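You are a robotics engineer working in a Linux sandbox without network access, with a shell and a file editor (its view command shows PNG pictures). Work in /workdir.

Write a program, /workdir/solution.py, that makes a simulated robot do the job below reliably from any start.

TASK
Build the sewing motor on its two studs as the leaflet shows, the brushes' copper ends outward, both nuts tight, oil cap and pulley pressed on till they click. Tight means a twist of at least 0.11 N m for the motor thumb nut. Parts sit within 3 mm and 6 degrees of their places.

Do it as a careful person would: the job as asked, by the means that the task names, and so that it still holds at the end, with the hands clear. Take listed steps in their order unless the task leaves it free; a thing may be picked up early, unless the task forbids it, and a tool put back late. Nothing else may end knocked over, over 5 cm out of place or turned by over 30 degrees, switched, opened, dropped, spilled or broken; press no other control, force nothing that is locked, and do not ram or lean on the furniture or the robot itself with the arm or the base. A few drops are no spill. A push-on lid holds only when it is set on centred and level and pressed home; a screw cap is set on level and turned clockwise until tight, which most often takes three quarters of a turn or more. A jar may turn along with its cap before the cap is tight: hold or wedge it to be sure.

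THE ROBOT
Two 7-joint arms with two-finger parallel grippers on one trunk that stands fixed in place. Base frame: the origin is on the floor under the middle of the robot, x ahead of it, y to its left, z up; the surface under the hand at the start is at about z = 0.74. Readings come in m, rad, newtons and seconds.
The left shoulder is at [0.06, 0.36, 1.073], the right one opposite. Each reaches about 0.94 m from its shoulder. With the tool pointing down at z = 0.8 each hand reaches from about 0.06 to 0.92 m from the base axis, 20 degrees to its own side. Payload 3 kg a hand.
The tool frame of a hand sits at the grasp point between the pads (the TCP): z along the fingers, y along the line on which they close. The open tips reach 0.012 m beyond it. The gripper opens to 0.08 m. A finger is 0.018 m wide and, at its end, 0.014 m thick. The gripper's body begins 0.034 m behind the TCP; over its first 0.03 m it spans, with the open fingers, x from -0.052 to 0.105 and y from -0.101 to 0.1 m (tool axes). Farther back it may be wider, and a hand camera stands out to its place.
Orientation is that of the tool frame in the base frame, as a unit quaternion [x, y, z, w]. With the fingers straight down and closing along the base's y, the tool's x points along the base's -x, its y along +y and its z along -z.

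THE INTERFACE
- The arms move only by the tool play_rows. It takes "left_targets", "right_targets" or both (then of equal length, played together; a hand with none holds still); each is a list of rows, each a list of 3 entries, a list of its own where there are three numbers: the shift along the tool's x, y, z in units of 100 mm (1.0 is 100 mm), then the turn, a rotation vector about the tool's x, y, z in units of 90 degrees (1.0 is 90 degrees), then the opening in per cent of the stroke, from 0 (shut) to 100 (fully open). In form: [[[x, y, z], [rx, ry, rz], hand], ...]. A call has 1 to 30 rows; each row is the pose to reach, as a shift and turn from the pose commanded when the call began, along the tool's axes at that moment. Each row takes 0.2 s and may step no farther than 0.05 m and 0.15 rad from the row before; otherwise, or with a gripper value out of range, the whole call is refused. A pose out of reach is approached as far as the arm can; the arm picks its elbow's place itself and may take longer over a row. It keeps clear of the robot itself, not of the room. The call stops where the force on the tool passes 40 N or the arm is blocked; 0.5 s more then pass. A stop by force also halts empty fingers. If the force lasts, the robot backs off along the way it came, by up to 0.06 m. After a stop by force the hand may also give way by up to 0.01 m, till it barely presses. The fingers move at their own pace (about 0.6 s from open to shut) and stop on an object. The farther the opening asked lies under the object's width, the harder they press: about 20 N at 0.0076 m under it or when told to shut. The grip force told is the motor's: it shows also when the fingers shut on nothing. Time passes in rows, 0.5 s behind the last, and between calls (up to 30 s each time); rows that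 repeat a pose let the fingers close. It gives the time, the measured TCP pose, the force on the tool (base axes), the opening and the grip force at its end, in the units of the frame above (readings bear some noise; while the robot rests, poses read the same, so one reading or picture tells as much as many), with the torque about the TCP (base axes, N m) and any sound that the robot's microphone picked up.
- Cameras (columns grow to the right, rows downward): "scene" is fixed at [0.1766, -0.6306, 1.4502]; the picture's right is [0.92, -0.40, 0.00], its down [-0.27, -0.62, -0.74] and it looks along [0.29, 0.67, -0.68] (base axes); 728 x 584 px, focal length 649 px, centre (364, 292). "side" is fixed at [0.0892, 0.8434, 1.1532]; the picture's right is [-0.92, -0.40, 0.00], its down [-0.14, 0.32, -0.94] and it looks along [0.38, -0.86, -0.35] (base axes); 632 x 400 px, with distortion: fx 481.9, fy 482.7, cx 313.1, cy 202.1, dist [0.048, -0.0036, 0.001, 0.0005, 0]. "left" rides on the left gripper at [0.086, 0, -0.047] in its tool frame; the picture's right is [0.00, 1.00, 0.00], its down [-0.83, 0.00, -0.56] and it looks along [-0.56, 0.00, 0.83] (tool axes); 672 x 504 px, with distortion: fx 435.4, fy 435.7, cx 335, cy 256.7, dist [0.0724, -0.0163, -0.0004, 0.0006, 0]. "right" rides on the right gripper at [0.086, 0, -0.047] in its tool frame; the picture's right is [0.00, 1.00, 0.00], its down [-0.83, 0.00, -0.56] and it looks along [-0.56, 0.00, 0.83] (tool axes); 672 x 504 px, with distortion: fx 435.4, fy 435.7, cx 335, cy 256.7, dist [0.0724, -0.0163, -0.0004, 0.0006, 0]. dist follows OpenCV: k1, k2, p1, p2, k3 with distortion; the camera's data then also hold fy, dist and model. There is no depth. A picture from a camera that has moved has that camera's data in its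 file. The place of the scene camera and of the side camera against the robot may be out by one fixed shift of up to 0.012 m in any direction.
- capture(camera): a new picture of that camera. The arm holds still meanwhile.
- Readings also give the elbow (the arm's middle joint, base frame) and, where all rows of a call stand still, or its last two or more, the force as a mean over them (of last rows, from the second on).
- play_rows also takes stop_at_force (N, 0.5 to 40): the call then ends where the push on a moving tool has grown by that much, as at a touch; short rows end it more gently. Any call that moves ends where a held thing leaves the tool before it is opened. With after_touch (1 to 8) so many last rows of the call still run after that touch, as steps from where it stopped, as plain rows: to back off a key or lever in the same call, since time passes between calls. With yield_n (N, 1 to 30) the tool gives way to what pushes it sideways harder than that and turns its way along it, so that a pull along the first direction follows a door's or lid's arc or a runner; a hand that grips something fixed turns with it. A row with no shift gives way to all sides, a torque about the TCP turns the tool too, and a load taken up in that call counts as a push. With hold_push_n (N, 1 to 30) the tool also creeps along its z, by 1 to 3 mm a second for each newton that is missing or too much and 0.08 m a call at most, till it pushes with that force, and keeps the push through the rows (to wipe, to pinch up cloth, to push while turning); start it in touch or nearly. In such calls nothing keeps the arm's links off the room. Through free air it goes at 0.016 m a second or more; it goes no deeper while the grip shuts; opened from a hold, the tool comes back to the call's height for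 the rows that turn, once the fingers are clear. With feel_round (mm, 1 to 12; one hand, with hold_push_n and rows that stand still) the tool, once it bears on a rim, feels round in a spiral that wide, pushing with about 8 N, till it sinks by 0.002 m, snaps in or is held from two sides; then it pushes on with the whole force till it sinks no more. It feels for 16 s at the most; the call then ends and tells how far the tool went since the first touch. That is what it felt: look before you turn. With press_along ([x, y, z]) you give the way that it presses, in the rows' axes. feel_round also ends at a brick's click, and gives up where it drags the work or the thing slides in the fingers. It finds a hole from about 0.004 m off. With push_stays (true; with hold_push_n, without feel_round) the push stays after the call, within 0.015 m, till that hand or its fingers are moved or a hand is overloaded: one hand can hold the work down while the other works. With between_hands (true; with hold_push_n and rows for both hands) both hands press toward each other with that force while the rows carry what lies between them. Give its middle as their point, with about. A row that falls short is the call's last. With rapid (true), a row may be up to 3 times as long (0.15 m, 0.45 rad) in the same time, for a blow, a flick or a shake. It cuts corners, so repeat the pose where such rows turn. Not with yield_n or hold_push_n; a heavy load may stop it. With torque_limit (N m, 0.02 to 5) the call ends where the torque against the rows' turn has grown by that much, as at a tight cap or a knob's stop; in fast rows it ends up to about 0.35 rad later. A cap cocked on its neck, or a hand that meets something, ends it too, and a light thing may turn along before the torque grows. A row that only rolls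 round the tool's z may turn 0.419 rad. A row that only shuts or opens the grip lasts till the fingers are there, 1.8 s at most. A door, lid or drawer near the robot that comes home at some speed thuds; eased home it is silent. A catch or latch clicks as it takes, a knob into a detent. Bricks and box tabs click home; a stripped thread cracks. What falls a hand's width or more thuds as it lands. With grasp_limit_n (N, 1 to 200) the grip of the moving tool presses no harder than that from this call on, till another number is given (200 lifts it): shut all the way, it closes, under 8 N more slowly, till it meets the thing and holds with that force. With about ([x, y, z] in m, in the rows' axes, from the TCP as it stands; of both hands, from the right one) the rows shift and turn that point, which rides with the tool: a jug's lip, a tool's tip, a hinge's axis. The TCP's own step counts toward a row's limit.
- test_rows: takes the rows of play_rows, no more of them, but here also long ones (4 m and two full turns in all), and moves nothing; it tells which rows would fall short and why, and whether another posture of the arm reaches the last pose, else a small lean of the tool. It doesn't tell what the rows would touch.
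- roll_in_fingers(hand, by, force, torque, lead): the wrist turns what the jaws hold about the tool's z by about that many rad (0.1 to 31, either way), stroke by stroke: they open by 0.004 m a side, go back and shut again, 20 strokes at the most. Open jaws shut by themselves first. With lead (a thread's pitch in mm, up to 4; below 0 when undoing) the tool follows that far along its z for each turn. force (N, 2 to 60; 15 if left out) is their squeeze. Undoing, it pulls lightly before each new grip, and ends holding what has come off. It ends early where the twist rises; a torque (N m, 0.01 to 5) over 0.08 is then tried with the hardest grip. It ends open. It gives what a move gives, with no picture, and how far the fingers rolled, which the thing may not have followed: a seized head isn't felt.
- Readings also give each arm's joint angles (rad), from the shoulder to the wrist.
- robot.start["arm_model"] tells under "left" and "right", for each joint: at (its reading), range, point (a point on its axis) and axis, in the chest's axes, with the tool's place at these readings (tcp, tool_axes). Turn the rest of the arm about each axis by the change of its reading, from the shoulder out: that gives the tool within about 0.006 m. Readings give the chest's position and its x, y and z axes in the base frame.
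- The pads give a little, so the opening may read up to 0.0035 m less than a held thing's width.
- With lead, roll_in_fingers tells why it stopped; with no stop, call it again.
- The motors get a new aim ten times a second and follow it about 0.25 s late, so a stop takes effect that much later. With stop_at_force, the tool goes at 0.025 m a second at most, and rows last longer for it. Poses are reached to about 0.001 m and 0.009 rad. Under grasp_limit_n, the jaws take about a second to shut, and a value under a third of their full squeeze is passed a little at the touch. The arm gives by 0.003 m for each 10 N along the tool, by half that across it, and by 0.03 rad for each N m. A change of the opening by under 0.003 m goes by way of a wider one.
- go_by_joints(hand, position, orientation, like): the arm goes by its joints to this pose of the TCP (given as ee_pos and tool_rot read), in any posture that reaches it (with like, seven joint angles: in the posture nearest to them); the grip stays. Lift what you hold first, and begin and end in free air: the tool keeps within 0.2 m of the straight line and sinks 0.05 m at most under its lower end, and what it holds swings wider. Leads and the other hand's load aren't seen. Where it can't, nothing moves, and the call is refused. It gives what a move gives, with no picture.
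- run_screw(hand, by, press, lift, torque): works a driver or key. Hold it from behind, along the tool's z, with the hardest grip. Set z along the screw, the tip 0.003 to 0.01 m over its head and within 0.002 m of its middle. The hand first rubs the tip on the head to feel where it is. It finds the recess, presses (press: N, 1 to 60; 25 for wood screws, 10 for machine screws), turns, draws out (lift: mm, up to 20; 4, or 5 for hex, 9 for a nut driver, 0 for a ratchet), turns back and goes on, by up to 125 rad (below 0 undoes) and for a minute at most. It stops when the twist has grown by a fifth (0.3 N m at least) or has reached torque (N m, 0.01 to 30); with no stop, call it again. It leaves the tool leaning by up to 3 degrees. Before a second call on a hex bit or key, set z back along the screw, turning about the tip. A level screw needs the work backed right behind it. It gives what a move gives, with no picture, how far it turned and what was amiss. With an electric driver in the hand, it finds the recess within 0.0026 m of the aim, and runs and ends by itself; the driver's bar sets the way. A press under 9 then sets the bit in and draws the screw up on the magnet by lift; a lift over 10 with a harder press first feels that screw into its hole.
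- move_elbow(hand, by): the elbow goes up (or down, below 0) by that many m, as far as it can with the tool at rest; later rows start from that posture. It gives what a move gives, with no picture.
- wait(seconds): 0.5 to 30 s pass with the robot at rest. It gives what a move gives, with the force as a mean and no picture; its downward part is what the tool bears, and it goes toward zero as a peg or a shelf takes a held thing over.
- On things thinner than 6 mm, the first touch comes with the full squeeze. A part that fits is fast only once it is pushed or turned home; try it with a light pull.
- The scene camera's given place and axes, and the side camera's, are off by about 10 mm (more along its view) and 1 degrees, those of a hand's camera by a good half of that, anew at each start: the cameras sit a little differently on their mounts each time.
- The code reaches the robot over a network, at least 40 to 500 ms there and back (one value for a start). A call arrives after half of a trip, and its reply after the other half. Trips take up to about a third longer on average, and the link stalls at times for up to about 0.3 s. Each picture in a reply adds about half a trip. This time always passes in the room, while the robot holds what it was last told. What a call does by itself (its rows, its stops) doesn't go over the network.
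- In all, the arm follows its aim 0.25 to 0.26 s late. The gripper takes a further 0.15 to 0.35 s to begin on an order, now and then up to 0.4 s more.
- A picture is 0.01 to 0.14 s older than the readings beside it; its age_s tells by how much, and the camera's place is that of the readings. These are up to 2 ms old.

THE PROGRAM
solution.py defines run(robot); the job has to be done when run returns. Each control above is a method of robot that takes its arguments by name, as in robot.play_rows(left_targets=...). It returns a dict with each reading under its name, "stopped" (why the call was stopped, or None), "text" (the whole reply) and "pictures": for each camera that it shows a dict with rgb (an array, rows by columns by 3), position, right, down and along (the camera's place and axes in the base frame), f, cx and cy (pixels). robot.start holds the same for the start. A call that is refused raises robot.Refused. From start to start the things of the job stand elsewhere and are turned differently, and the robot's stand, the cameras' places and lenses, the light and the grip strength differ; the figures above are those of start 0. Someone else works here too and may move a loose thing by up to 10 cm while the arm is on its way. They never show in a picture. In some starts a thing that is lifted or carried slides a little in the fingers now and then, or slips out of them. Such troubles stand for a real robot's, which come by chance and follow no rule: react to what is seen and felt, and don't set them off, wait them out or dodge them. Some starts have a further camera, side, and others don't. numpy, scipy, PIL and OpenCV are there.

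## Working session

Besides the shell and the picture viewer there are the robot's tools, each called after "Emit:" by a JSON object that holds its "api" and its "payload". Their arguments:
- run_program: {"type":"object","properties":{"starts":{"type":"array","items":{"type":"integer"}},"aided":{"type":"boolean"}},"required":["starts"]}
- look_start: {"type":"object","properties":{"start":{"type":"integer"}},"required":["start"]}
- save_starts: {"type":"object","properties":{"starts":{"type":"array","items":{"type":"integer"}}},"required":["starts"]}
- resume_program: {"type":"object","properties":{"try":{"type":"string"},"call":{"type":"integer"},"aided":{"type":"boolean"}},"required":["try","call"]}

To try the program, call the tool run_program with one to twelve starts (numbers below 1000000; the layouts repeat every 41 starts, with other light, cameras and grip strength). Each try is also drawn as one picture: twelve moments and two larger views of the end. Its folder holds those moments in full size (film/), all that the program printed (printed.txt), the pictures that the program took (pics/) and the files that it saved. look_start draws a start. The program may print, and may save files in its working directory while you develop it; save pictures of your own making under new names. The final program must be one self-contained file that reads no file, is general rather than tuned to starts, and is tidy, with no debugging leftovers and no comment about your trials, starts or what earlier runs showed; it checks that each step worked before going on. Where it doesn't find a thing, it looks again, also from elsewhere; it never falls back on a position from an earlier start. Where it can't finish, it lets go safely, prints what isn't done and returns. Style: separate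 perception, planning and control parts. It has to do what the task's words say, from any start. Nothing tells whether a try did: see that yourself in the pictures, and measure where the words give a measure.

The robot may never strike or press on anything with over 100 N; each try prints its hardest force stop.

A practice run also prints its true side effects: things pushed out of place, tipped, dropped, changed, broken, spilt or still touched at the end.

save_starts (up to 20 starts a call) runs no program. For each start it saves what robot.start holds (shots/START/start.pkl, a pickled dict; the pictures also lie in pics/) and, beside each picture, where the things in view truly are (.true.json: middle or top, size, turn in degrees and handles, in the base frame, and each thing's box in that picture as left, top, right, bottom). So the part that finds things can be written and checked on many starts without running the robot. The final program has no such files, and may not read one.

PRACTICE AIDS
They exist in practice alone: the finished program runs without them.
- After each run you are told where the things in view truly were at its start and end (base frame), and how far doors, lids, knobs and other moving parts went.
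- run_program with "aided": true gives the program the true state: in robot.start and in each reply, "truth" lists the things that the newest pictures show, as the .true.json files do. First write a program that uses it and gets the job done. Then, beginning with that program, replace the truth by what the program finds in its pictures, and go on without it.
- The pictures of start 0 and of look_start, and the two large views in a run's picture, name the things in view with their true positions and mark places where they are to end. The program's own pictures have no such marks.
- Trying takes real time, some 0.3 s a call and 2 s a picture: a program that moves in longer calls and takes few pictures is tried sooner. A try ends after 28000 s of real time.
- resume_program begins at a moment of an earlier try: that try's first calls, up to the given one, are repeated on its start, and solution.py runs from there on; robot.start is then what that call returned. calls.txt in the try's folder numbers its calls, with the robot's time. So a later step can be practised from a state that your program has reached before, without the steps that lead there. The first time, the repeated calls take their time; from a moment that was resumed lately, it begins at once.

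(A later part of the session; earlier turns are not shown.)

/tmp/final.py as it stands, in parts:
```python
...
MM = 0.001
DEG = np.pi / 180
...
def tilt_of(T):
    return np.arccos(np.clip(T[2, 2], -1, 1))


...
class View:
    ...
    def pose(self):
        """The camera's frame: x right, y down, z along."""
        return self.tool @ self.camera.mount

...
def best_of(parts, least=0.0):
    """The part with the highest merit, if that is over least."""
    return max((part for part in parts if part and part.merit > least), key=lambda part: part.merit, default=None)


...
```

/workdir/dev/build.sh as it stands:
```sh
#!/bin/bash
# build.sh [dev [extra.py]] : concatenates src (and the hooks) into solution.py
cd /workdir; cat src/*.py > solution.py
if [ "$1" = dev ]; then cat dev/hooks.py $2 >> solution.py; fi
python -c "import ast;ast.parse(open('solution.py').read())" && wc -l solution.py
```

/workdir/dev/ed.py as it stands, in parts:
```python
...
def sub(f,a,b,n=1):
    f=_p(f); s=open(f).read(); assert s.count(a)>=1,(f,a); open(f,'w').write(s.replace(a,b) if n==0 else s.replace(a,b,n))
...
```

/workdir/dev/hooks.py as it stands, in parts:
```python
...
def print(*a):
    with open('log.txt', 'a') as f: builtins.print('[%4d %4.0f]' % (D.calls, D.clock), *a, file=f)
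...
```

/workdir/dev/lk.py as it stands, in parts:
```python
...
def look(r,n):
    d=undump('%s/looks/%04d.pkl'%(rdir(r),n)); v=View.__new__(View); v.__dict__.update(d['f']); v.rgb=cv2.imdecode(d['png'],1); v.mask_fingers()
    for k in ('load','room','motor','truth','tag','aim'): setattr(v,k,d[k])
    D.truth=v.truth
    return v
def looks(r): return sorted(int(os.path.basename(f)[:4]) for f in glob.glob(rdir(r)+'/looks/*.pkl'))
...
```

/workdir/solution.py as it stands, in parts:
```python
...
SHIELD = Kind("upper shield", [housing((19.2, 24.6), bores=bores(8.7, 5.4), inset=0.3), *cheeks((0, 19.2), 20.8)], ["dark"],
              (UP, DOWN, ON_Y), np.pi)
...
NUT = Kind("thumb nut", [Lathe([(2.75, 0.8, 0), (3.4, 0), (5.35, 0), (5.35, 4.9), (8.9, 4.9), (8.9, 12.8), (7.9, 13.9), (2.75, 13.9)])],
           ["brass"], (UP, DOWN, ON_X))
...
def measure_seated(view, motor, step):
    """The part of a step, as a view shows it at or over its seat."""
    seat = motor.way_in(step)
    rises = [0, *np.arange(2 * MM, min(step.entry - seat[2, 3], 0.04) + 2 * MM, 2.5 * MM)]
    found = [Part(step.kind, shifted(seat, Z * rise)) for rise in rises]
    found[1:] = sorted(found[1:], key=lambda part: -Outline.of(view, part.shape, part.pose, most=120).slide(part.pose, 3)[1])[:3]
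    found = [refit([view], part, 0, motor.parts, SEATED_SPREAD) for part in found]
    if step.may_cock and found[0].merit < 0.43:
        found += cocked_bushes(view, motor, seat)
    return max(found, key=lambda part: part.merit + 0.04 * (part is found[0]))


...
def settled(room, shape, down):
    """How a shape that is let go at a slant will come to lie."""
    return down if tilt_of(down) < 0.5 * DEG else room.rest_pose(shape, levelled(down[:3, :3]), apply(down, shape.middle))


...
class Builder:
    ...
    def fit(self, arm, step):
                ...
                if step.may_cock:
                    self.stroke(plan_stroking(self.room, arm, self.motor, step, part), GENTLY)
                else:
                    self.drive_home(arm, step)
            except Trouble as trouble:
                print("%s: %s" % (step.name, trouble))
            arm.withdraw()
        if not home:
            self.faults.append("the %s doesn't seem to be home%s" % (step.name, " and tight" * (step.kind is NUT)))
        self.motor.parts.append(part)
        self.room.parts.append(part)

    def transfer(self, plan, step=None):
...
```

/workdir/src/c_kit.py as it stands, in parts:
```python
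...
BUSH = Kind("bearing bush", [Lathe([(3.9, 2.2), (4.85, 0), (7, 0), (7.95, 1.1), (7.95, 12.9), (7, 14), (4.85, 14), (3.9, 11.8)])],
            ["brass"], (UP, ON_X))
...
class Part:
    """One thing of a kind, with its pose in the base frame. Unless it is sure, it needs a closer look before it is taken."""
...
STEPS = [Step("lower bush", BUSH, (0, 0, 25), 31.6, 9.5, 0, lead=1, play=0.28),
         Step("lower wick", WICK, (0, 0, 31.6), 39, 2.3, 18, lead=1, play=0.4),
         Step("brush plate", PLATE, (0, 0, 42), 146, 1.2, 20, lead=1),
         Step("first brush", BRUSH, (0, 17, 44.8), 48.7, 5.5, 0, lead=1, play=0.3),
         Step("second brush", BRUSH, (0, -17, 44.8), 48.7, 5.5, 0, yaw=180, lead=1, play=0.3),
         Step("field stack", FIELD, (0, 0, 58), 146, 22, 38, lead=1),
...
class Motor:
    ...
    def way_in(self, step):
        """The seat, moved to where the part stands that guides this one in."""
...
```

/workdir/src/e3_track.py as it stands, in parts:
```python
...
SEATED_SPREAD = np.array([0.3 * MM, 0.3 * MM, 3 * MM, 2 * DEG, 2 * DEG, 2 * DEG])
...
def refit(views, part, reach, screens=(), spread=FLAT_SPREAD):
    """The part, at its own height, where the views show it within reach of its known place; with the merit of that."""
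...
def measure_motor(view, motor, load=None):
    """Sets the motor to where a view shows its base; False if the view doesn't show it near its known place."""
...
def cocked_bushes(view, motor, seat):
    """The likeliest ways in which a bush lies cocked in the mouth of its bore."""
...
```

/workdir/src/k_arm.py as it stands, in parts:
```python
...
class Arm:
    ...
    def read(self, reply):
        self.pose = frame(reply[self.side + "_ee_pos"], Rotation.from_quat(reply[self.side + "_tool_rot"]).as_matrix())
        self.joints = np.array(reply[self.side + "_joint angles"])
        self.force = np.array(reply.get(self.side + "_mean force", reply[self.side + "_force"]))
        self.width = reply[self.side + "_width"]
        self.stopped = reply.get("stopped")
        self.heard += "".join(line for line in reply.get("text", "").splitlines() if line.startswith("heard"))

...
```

```bash
cd /workdir; cat src/k_arm.py src/h_route.py; cat dev/x_cock.py; cat dev/t60.py
```

```text
# ======================================================================================
# Control: one arm
# ======================================================================================

class Load:
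    """What a hand holds: its kind, its pose in the tool frame, and the width between the pads."""

    def __init__(self, kind, in_hand, width):
        self.kind, self.shape, self.in_hand, self.width = kind, kind.shape, in_hand, width


class Arm:
    """Moves one arm, and keeps its last readings, the pose it was told (aim) and what it holds.

    While the hand is close to something, way_out has the opening and the pose that take it clear again.
    """

    def __init__(self, robot, side):
        self.robot, self.side = robot, side
        self.chain = Chain(robot.start["arm_model"][side], np.array(robot.start["chest position"]))
        self.camera = Camera(side)
        self.load = self.way_out = None
        self.parked = False
        self.heard = ""
        self.missed, self.unreached = [], []
        self.read(robot.start)
        self.aim = self.pose
        self.opening = min(self.width, FULL_OPENING)

    def read(self, reply):
        self.pose = frame(reply[self.side + "_ee_pos"], Rotation.from_quat(reply[self.side + "_tool_rot"]).as_matrix())
        self.joints = np.array(reply[self.side + "_joint angles"])
        self.force = np.array(reply.get(self.side + "_mean force", reply[self.side + "_force"]))
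        self.width = reply[self.side + "_width"]
        self.stopped = reply.get("stopped")
        self.heard += "".join(line for line in reply.get("text", "").splitlines() if line.startswith("heard"))

    def check_load(self):
        load = self.load
        if load and (self.width < 0.002 or "left the tool" in (self.stopped or "")):
            self.grip(min(load.width + 0.004, FULL_OPENING))
            raise Slipped("the %s slipped out" % load.kind.name, self.pose[:3, 3])

    @property
    def span(self):
        """The opening to reckon with for clearance."""
        return self.width if self.load else self.opening

    @property
    def load_points(self):
        return apply(self.load.in_hand, self.load.shape.points) if self.load else None

    def play(self, rows, **options):
        """Plays rows of (pose, opening); True if they all ran."""
        base = inverse(self.aim)
        targets = [[list((base @ pose)[:3, 3] / 0.1), list(turn_vector((base @ pose)[:3, :3]) / (np.pi / 2)),
                    float(np.clip(100 * opening / FULL_OPENING, 0, 100))] for pose, opening in rows]
        path = [self.aim] + [pose for pose, _ in rows]
        try:
            self.read(self.robot.play_rows(**{self.side + "_targets": targets}, **options))
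        except self.robot.Refused as refusal:
            raise Trouble("the %s arm refused a move: %s" % (self.side, refusal))
        self.aim, self.opening = rows[-1]
        self.parked = False
        if self.stopped:
            self.aim = nearest_on(path, self.pose) if "row's line" in self.stopped else self.pose
        distance, angle = gap_between(self.aim, self.pose)
        astray = np.linalg.norm(self.force) < 4 and (distance > 0.004 or angle > 0.03)
        if astray:
            self.aim = self.pose
        self.check_load()
        return not (self.stopped or astray)

    def move(self, target, pace=0.045, rest=0, opening=None, **options):
        """Goes straight to target in rows of pace metres, then rests for some rows; True if it got there."""
        opening = self.opening if opening is None else opening
        distance, angle = gap_between(self.aim, target)
        line = line_between(self.aim, target, int(max(1, np.ceil(distance / pace), np.ceil(angle / 0.14))))
        rows = [(pose, opening) for pose in line] + [(target, opening)] * rest
        return all(self.play(rows[k:k + 30], **options) for k in range(0, len(rows), 30))

    def go(self, target, **options):
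        if not self.move(target, **options) and (self.stopped or not self.move(target, **options)):
            raise Trouble("the %s arm didn't get there (%s)" % (self.side, self.stopped or "out of reach"))

    def shift(self, by, height):
        """Shifts the tool sideways by most of that, and to a height. The arm follows no step under a millimetre, hence the hop."""
        goal = frame([*(self.aim[:2, 3] + 0.75 * by[:2]), height], self.aim[:3, :3])
        return self.play([(shifted(goal, Z * 0.0025), self.opening), (goal, self.opening)], stop_at_force=5)

    def grip(self, opening):
        if opening > 0:
            self.load = None
        self.play([(self.aim, opening)])

    def wait(self, seconds=0.5):
        self.read(self.robot.wait(seconds=seconds))
        self.check_load()

    def withdraw(self):
        """Takes the hand clear of what it was working on."""
        if self.way_out:
            opening, pose = self.way_out
            if not self.load and abs(self.opening - opening) > 1e-4:
                self.grip(opening)
            self.way_out = None
            self.move(pose, pace=0.015)

    def swing(self, pose, joints, splits=2):
        """Goes by the joints; where the robot doesn't take that, in halves, and at last in straight pieces."""
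        try:
            self.read(self.robot.go_by_joints(hand=self.side, position=list(pose[:3, 3]), like=list(joints),
                                              orientation=list(Rotation.from_matrix(pose[:3, :3]).as_quat())))
        except self.robot.Refused:
            if not splits:
                self.go(pose)
                return
            middle = (self.joints + joints) / 2
            self.swing(self.chain.tools(middle[None])[0], middle, splits - 1)
            self.swing(pose, joints, splits - 1)
            return
        self.parked = False
        self.aim = self.pose if self.stopped else pose
        self.check_load()
        if self.stopped:
            raise Trouble("the %s arm was stopped on its way (%s)" % (self.side, self.stopped))

    def travel(self, room, goal, posture, opening=None):
        """Goes to goal by a route that keeps clear of the room; empty fingers end at the given opening."""
        if opening is not None and opening < self.opening - 1e-4:
            self.grip(opening)
        pose = goal
        try:
            for pose, joints in plan_route(room, self, goal, posture):
                self.go(pose) if joints is None else self.swing(pose, joints)
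        except Slipped:
            raise
        except Trouble:
            self.missed.append(goal)
            self.unreached.append(pose)
            raise
        self.unreached = []
        if opening is not None and opening > self.opening + 1e-4:
            self.grip(opening)

    def park(self, room):
        """Swings out to its own side, where the other arm doesn't come."""
        if not self.parked:
            places = [room.parking(self.chain.side) - Y * self.chain.side * inward for inward in (0, 0.07)]
            poses = [frame(place, grip_axes(heading * DEG)) for place in places for heading in range(0, 360, 45)]
            found = first_clear(room, self, poses, 2 * (np.arange(len(poses)) // 8))
            if not found:
                raise Trouble("no place to park the %s arm" % self.side)
            self.travel(room, *found[1:])
            self.parked = True

    def look(self):
        """A picture, once the arm has come to rest."""
        self.wait()
        picture = self.robot.capture(camera=self.side)["pictures"][self.side]
        return View(picture, self.camera, self.pose[:3, 3], self.width)


# ======================================================================================
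# Planning: routes and looks
# ======================================================================================

def line_between(A, B, count):
    """Poses evenly spread from A (left out) to B."""
    step = np.r_[B[:3, 3] - A[:3, 3], turn_vector(B[:3, :3] @ A[:3, :3].T)]
    return np.array([nudged(A, step * k / count) for k in range(1, count + 1)])


def nearest_on(path, pose):
    """The pose on a path of poses that is most like the given one."""
    fine = [path[0]] + [between for A, B in zip(path, path[1:]) for between in line_between(A, B, 24)]
    return min(fine, key=lambda other: np.linalg.norm((other - pose)[:3] * [0.05, 0.05, 0.05, 1]))


def dislike(arm, poses):
    """An extra cost for the poses at which the arm has failed before, and a smaller one for others at those places."""
    cost = np.zeros(len(poses))
    for missed in arm.missed:
        apart = np.linalg.norm((poses - missed)[:, :3], axis=1)
        cost += (apart[:, 3] < 0.03) * (2 + 3 * (apart[:, :3].max(1) < 0.5))
    return cost


def swing_is_clear(room, arm, start, end):
    """Whether the arm can go by its joints from one posture to another."""
    Q = start + np.linspace(0, 1, 8 + int(12 * np.abs(end - start).max()))[:, None] * (end - start)
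    poses = arm.chain.tools(Q)
    path = poses[:, :3, 3]
    chord = unit(path[-1] - path[0])
    along = np.clip((path - path[0]) @ chord, 0, np.linalg.norm(path[-1] - path[0]))
    if np.linalg.norm(path - path[0] - along[:, None] * chord, axis=1).max() > 0.17 or path[:, 2].min() < min(path[0, 2], path[-1, 2]) - 0.04:
        return False
    lowest = (box_corners(hand_boxes(arm.span, arm.load_points)) @ poses[:, 2, :3].T + path[:, 2]).min(0)
    under_way = np.minimum(*(np.linalg.norm((path - path[k])[:, :2], axis=1) for k in (0, -1))) > 0.02
    if np.any(under_way & (lowest < BOARD_Z + 0.058)):
        return False
    gap = room.hand_gap(poses, arm.span, arm.load_points)
    least = np.clip(gap[[0, -1]] - 0.001, [-0.002, 0], 0.004) if lowest.min() > BOARD_Z + 0.1 else [0.004, 0.004]
    if np.any(gap < np.minimum(0.02, (least + 0.04 * np.abs(Q[:, None] - [start, end]).max(2)).min(1))):
        return False
    gap = room.arm_gap(arm.chain, Q)
    return gap.min() > min(0, gap[0] - 0.002)


def postures_over(arm, point):
    """Postures with the hand upright and high over a point, the easiest first."""
    Q, cost = arm.chain.postures(np.array([frame([*point[:2], 1.06], grip_axes(heading)) for heading in ANY_HEADING]), arm.joints)
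    return list(Q[np.argsort(cost)[:np.isfinite(cost).sum()]])


def ways_up(room, arm, pose, posture):
    """The pose itself, and poses over it that the arm reaches from there in a straight line; each with its posture.

    Near the other arm's shoulder the way up leads back to the arm's own side, and it shuns places that the arm has failed to reach.
    """
    outward = unit((pose[:3, 3] - arm.chain.pivots[0]) * [1, 1, 0])
    across = np.linalg.norm(pose[:2, 3] - SHOULDERS[0] * [1, -arm.chain.side]) < 0.33
    reaches = np.array([-0.1, -0.05, -0.15, 0] if across else [0, 0.05, -0.05, 0.1, -0.1])
    found = [(pose, posture)]
    for rise in np.array([0.86, 0.895, 0.93, 0.99, 1.06, 1.13]) - pose[2, 3]:
        for reach in reaches if rise > 0.01 else ():
            line = line_between(pose, shifted(pose, Z * rise + reach * outward), 10 if reach else 4)
            Q, ok = arm.chain.follows(line, posture)
            ok &= all(gap_between(line[-1], other)[0] > 0.04 for other in arm.unreached)
            gap = room.hand_gap(np.array([pose, *line]), arm.span, arm.load_points) if ok.all() else None
            if ok.all() and gap.min() > min(0.002, gap[0] - 0.002):
                found.append((line[-1], Q[-1]))
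                break
    return found


def plan_route(room, arm, goal, posture):
    """Legs to the goal: (pose, None) goes straight, (pose, posture) goes by the joints."""
    def legs(up, down, via=()):
        return [(up[0], None)] * (up is not ups[0]) + list(via) + [down] + [(goal, None)] * (down is not downs[0])

    def effort(pair):
        heights = [end[0][2, 3] * (end is not ends[0]) for end, ends in zip(pair, (ups, downs))]
        return round(max(heights), 3), sum(heights)

    ups, downs = ways_up(room, arm, arm.aim, arm.joints), ways_up(room, arm, goal, posture)
    for up, down in sorted(itertools.product(ups, downs), key=effort):
        if swing_is_clear(room, arm, up[1], down[1]):
            return legs(up, down)
    middles = [(ups[-1][1] + downs[-1][1]) / 2 - lift * np.eye(7)[1] for lift in (0, 0.12, 0.25)]
    for via in middles + postures_over(arm, arm.aim[:3, 3]) + postures_over(arm, goal[:3, 3]):
        up = first(up for up in ups if swing_is_clear(room, arm, up[1], via))
        down = up and first(down for down in downs if swing_is_clear(room, arm, via, down[1]))
        if down:
            return legs(up, down, [(arm.chain.tools(via[None])[0], via)])
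    raise Trouble("no clear way for the %s arm" % arm.side)


def pose_that_sees(point, distance, heading, slant):
    """The tool pose whose camera sees point from distance, looking slant away from straight down."""
    R = grip_axes(heading, CAMERA_PITCH - slant)
    return frame(point - R @ (CAMERA_MOUNT[:3, 3] + distance * CAMERA_MOUNT[:3, 2]), R)


def open_sides(room, part, distance, slant, views):
    """The headings from which a slanted look shows most of a part, and sides of it that the views don't show yet."""
    headings, core, merits = np.arange(0, 360, 30) * DEG, apply(part.pose, part.shape.core[::2]), []
    for heading in headings:
        eye = (pose_that_sees(part.middle, distance, heading, slant) @ CAMERA_MOUNT)[:3, 3]
        shown = in_sight(eye, core, screens_for(room, part))
        lines = shown[:, None] + np.geomspace(0.02, 1, 12)[:, None] * (eye - shown)[:, None]
        alike = max([unit(eye - part.middle) @ unit(view.eye - part.middle) for view in views], default=0)
        merits.append(np.sum(room.headroom(lines).min(1, initial=1) > -0.003) / len(core) - 2.5 * max(alike - 0.55, 0))
    return headings[np.array(merits) > max(merits) - 0.15]


def first_clear(room, arm, poses, costs, margin=0.015):
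    """The cheapest of the poses that the arm reaches with room to spare: (cost, pose, posture) or None."""
    poses = np.array(poses)
    Q, cost = arm.chain.postures(poses, arm.joints)
    cost = cost + costs + dislike(arm, poses)
    for k in np.argsort(cost)[:np.isfinite(cost).sum()]:
        if room.hand_gap(poses[k:k + 1], arm.span, arm.load_points)[0] > margin and room.arm_gap(arm.chain, Q[k:k + 1])[0] > 0.005:
            return cost[k], poses[k], Q[k]
    return None


def plan_look(room, arm, point, distance, headings, slant=0.0):
    """A look at point, as near to the wish as the arm allows: (cost, pose, posture) or None."""
    for turns, slants, backs in (((0,), (0,), (0,)), ((0, -25, 25), (0, -15, 15), (0, 0.04)),
                                 ((0, -50, 50, -90, 90, 135, -135, 180), (0, -20, 20, 35), (0, 0.05, 0.12))):
        options = list(itertools.product(headings, turns, slants, backs))
        poses = [pose_that_sees(point, distance + back, heading + t * DEG, slant + s * DEG) for heading, t, s, back in options]
        found = first_clear(room, arm, poses, [abs(t) / 25 + abs(s) / 12 + back / 0.04 for _, t, s, back in options])
        if found:
            return found
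    return None
def build(bench):
    b = Builder(bench); rng = np.random.default_rng(int(bench.arms[0].robot.start['left_ee_pos'][0] * 1e5) + int(bench.motor.base.pose[0,3]*1e6))
    r, a = rng.uniform(0.9, 1.6), rng.uniform(0, 6.28)
    off = bench.motor.base.pose[:3, :3] @ (turn(Z * a) @ X * r * MM)
    print('OFFSET', np.round(turn(Z * a) @ X * r, 2))
    f = Builder.sight_motor
    def g(s, arm, st):
        m, seen = f(s, arm, st); return m + off, seen
    Builder.sight_motor = g
    print('RESULT', b.complete(STEPS[0]), b.faults)
wrapf(G, 'plan_stroking', after=lambda p, room, arm, m, st, bush: print('STROKE axis', bush.pose[:3, 2] @ m.base.pose[:3, :3], 'way', mm(p.way @ m.base.pose[:3, :3]), 'tcp', mm(apply(inverse(m.base.pose), p.start.pose[:3, 3]))))
def final_looks(spy): pass
exec(open('/workdir/dev/lk.py').read().split("if __name__")[0])
import re
for d in sorted(glob.glob('/workdir/runs/040_*')+glob.glob('/workdir/runs/038_*')):
    r=os.path.basename(d); L=looks(r); out=[]
    for l in open(d+'/log.txt'):
        if '== lower wick' in l: break
        if 'seated' in l:
            n=max(k for k in L if k<=int(l[1:5])); v=look(r,n); measure_motor(v,v.motor); p=measure_seated(v,v.motor,STEPS[0])
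            c=best_of(cocked_bushes(v,v.motor,v.motor.seat(STEPS[0])))
            out.append('t%.0f m%.2f %s'%(tilt_of(p.pose)/DEG,p.merit,'(cocked m%.2f %s)'%(c.merit,np.round(c.pose[:3,2]@v.motor.base.pose[:3,:3],2)) if c else ''))
    print(r,*out)
```

```bash
cd /workdir; export OMP_NUM_THREADS=1 OPENBLAS_NUM_THREADS=1; cat > dev/t61.py <<'E'
exec(open('/workdir/dev/lk.py').read().split("if __name__")[0])
import re,sys
for d in sorted(glob.glob('/workdir/runs/%s_*'%sys.argv[1])):
    r=os.path.basename(d); L=looks(r); out=[]
    for l in open(d+'/log.txt'):
        if '== lower wick' in l: break
        if 'seated' in l:
            n=max(k for k in L if k<=int(l[1:5])); v=look(r,n); measure_motor(v,v.motor)
            seat=v.motor.way_in(STEPS[0])
            p=refit([v],Part(BUSH,seat),0,v.motor.parts,SEATED_SPREAD)
            c=best_of(cocked_bushes(v,v.motor,seat))
            out.append('| up m%.2f dz%.1f %s'%(p.merit,(p.pose[2,3]-seat[2,3])/MM,'(c m%.2f t%.0f)'%(c.merit,tilt_of(c.pose)/DEG) if c else ''))
    print(r[4:],*out)
E
(timeout 200 python dev/t61.py 041 > /tmp/a.txt 2>&1 &  timeout 200 python dev/t61.py 040 > /tmp/b.txt 2>&1; timeout 100 python dev/t61.py 038 >> /tmp/b.txt 2>&1; wait); cat /tmp/a.txt /tmp/b.txt
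```

```text
start41 | up m0.05 dz0.6  | up m0.03 dz0.4  | up m0.61 dz-0.3 
start42 | up m0.58 dz0.1 
start44 | up m0.20 dz-0.8 (c m0.67 t34) | up m0.19 dz-0.2 (c m0.50 t34) | up m0.42 dz-0.7 (c m0.56 t34) | up m0.17 dz0.2 (c m0.53 t29) | up m0.47 dz-1.7 (c m0.50 t34)
start45 | up m0.16 dz-1.2 (c m0.52 t31) | up m0.28 dz-0.1 (c m0.63 t37) | up m0.17 dz-1.1 (c m0.57 t32) | up m0.58 dz0.4 
start46 | up m0.24 dz-1.6  | up m0.28 dz0.6 (c m0.53 t55) | up m0.28 dz0.1  | up m0.31 dz-0.1 (c m0.56 t48) | up m0.27 dz-0.3 (c m0.52 t48) | up m0.28 dz-0.3 (c m0.55 t48) | up m0.24 dz-0.2 (c m0.53 t48)
start47 | up m0.19 dz-1.1  | up m0.26 dz0.1 (c m0.51 t60) | up m0.23 dz0.8 (c m0.49 t60) | up m0.29 dz0.4 (c m0.51 t55) | up m0.15 dz0.3 (c m0.50 t56) | up m0.27 dz-0.1 (c m0.47 t53) | up m0.15 dz-0.2 (c m0.50 t55)
start49 | up m0.16 dz0.8 (c m0.52 t56) | up m0.15 dz1.4 (c m0.73 t54) | up m0.20 dz-1.0  | up m0.22 dz0.3 (c m0.64 t41) | up m0.16 dz-0.2 (c m0.48 t47) | up m0.23 dz0.0 (c m0.62 t42) | up m0.16 dz-0.5 (c m0.50 t47)
start55 | up m0.16 dz-0.6  | up m0.26 dz0.5 (c m0.67 t26) | up m0.24 dz-2.0 (c m0.58 t27) | up m0.28 dz0.0 (c m0.67 t25) | up m0.21 dz-1.9 (c m0.60 t24) | up m0.24 dz0.6 (c m0.67 t25) | up m0.15 dz0.7 (c m0.52 t26)
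start57 | up m0.21 dz-1.7 (c m0.58 t30) | up m0.42 dz0.1 (c m0.63 t38) | up m0.27 dz-1.6 (c m0.52 t31) | up m0.66 dz0.2 
start65 | up m0.58 dz0.0 
start66 | up m0.17 dz-0.1  | up m0.16 dz0.8 (c m0.57 t47) | up m0.26 dz0.5 (c m0.58 t48) | up m0.21 dz0.9 (c m0.63 t46) | up m0.25 dz0.5 (c m0.58 t48) | up m0.18 dz0.5 (c m0.53 t34) | up m0.45 dz-1.2 (c m0.59 t38)
start71 | up m0.24 dz0.4 (c m0.62 t47) | up m0.25 dz0.2 (c m0.56 t47) | up m0.28 dz0.0 (c m0.62 t48) | up m0.21 dz-1.6 (c m0.61 t35) | up m0.26 dz-1.8 (c m0.57 t35) | up m0.19 dz-1.5 (c m0.58 t35) | up m0.22 dz-1.7 (c m0.55 t36)
start295 | up m0.54 dz0.4 
start296 | up m0.52 dz-0.1 
start297 | up m0.52 dz-0.1 
start301 | up m0.47 dz0.2 
start303 | up m0.57 dz0.2 
start306 | up m0.65 dz-0.0 
start311 | up m0.61 dz-0.1 
start312 | up m0.11 dz0.4 (c m0.50 t55) | up m0.21 dz1.4 (c m0.68 t53) | up m0.23 dz-0.5 (c m0.48 t58)
start313 | up m0.53 dz-0.6 
start314 | up m0.58 dz0.2 
start316 | up m0.59 dz0.1 
start317 | up m0.61 dz0.4 
start246 | up m0.57 dz0.3 
start247 | up m0.64 dz0.1 
start248 | up m0.62 dz-0.0 
start251 | up m0.56 dz0.1 
start252 | up m0.66 dz0.3 
start257 | up m0.50 dz0.3 
start258 | up m0.31 dz-0.9 (c m0.50 t41)
start263 | up m0.58 dz0.3 
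start269 | up m0.63 dz0.1 
start274 | up m0.53 dz0.2 
start283 | up m0.52 dz0.0 
start285 | up m0.63 dz0.1 
```

```bash
cd /workdir; export OMP_NUM_THREADS=1 OPENBLAS_NUM_THREADS=1; python - <<'E'
exec(open('/workdir/dev/ed.py').read())
sub('e3_track','''    if step.may_cock and found[0].merit < 0.43:
        found += cocked_bushes(view, motor, seat)
    return max(found, key=lambda part: part.merit + 0.04 * (part is found[0]))''','''    cocked = best_of(cocked_bushes(view, motor, seat)) if step.may_cock else None
    return cocked or max(found, key=lambda part: part.merit + 0.04 * (part is found[0]))''')
sub('n_job','''            self.faults.append("the %s doesn't seem to be home%s" % (step.name, " and tight" * (step.kind is NUT)))
''','''            self.faults.append("the %s doesn't seem to be home%s" % (step.name, " and tight" * (step.kind is NUT)))
        elif step.kind is SHIELD:
            self.faults.clear()  # It comes home only when all under it has settled.
''')
E
cat dev/ed.py; bash dev/build.sh; python dev/names.py solution.py; cat dev/mock1.py | head -40; (python dev/mock1.py 45 | tail -5)
```

```text
def _p(f): return '/workdir/'+('' if '/' in f else 'src/')+f+('' if '.' in f else '.py')
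def sub(f,a,b,n=1):
    f=_p(f); s=open(f).read(); assert s.count(a)>=1,(f,a); open(f,'w').write(s.replace(a,b) if n==0 else s.replace(a,b,n))
def cut(f,a,b,new):
    f=_p(f); s=open(f).read(); i=s.index(a); j=s.index(b,i) if b else len(s); open(f,'w').write(s[:i]+new+s[j:])
2972 solution.py
undefined []
unused ['run']
attrs set, never read set()
plan_shift unused {'down'}
edges unused {'eye'}
# control-flow test: perfect arms, stubbed perception, random troubles
exec(open('/workdir/dev/t12.py').read().split("if __name__")[0])
import random,traceback
P=float(os.environ.get('P',0.06))
def luck(p=1): return random.random()<P*p
class Mock:
    class Refused(Exception): pass
    def __init__(s):
        s.start=pickle.load(open('/workdir/shots/0/start.pkl','rb')); s.st=dict(s.start); s.n=0; s.want=0.02; s.strokes=0
        s.C={h:Chain(s.start['arm_model'][h],np.array(s.start['chest position'])) for h in ('left','right')}
    def T(s,h): return frame(s.st[h+'_ee_pos'],Rotation.from_quat(s.st[h+'_tool_rot']).as_matrix())
    def set(s,h,T,q):
        Q,ok=s.C[h].solve(T[None],np.array([q]),ease=0.2)
        if not ok[0]: T=s.C[h].tools(Q)[0]
        s.st[h+'_ee_pos']=T[:3,3]; s.st[h+'_tool_rot']=Rotation.from_matrix(T[:3,:3]).as_quat(); s.st[h+'_joint angles']=Q[0]
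    def play_rows(s,**kw):
        h='left' if 'left_targets' in kw else 'right'; rows=kw[h+'_targets']; r=rows[-1]; s.n+=1; s.st['stopped']=None; s.st['text']=''
        assert 1<=len(rows)<=30; prev=np.eye(4)
        for x in rows:
            T=frame(np.array(x[0])*0.1,turn(np.array(x[1])*np.pi/2)); d,a=gap_between(prev,T); v=turn_vector(prev[:3,:3].T@T[:3,:3])
            assert d<=0.05 and a<=(0.419 if np.hypot(*v[:2])<0.02 and d<0.002 else 0.15),(d,a,v); prev=T
        if kw.get('stop_at_force',0)>4 and luck(): s.st['stopped']='force'; r=rows[len(rows)//2]
        if kw.get('stop_at_force',0)>20 and not luck(3): s.st['text']='heard: snap'
        if 'torque_limit' in kw:
            s.strokes+=1
            if s.strokes>4 and not luck(2): s.st['stopped']='torque'; r=rows[0]
        s.set(h,s.T(h)@frame(np.array(r[0])*0.1,turn(np.array(r[1])*np.pi/2)),s.st[h+'_joint angles'])
        w=r[2]*0.0008
        s.st[h+'_width']=w if w>0 else (s.want if s.st[h+'_width']>0 else 0)
        return s.st
    def go_by_joints(s,hand,position,orientation,like):
        s.n+=1; s.st['stopped']=None; s.set(hand,frame(position,Rotation.from_quat(orientation).as_matrix()),like)
        if luck(0.3) and any(a.load for a in bench.arms if a.side==hand):
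            s.st[hand+'_width']=0; a=[a for a in bench.arms if a.load][0]; lost.append(a.load.kind)
        return s.st
    def wait(s,seconds): return s.st
    def capture(s,camera): return dict(pictures=s.start['pictures'])
class V:
    def __init__(s,pic,cam,tcp,w): s.tool=[a for a in bench.arms if a.camera is cam][0].pose; s.eye=(s.tool@CAMERA_MOUNT)[:3,3]
View=V
upper shield: the upper shield has slid in the fingers
   refound upper shield 0
pulley: the fingers didn't get round the pulley
The motor is built.
45 calls 604 17s
```

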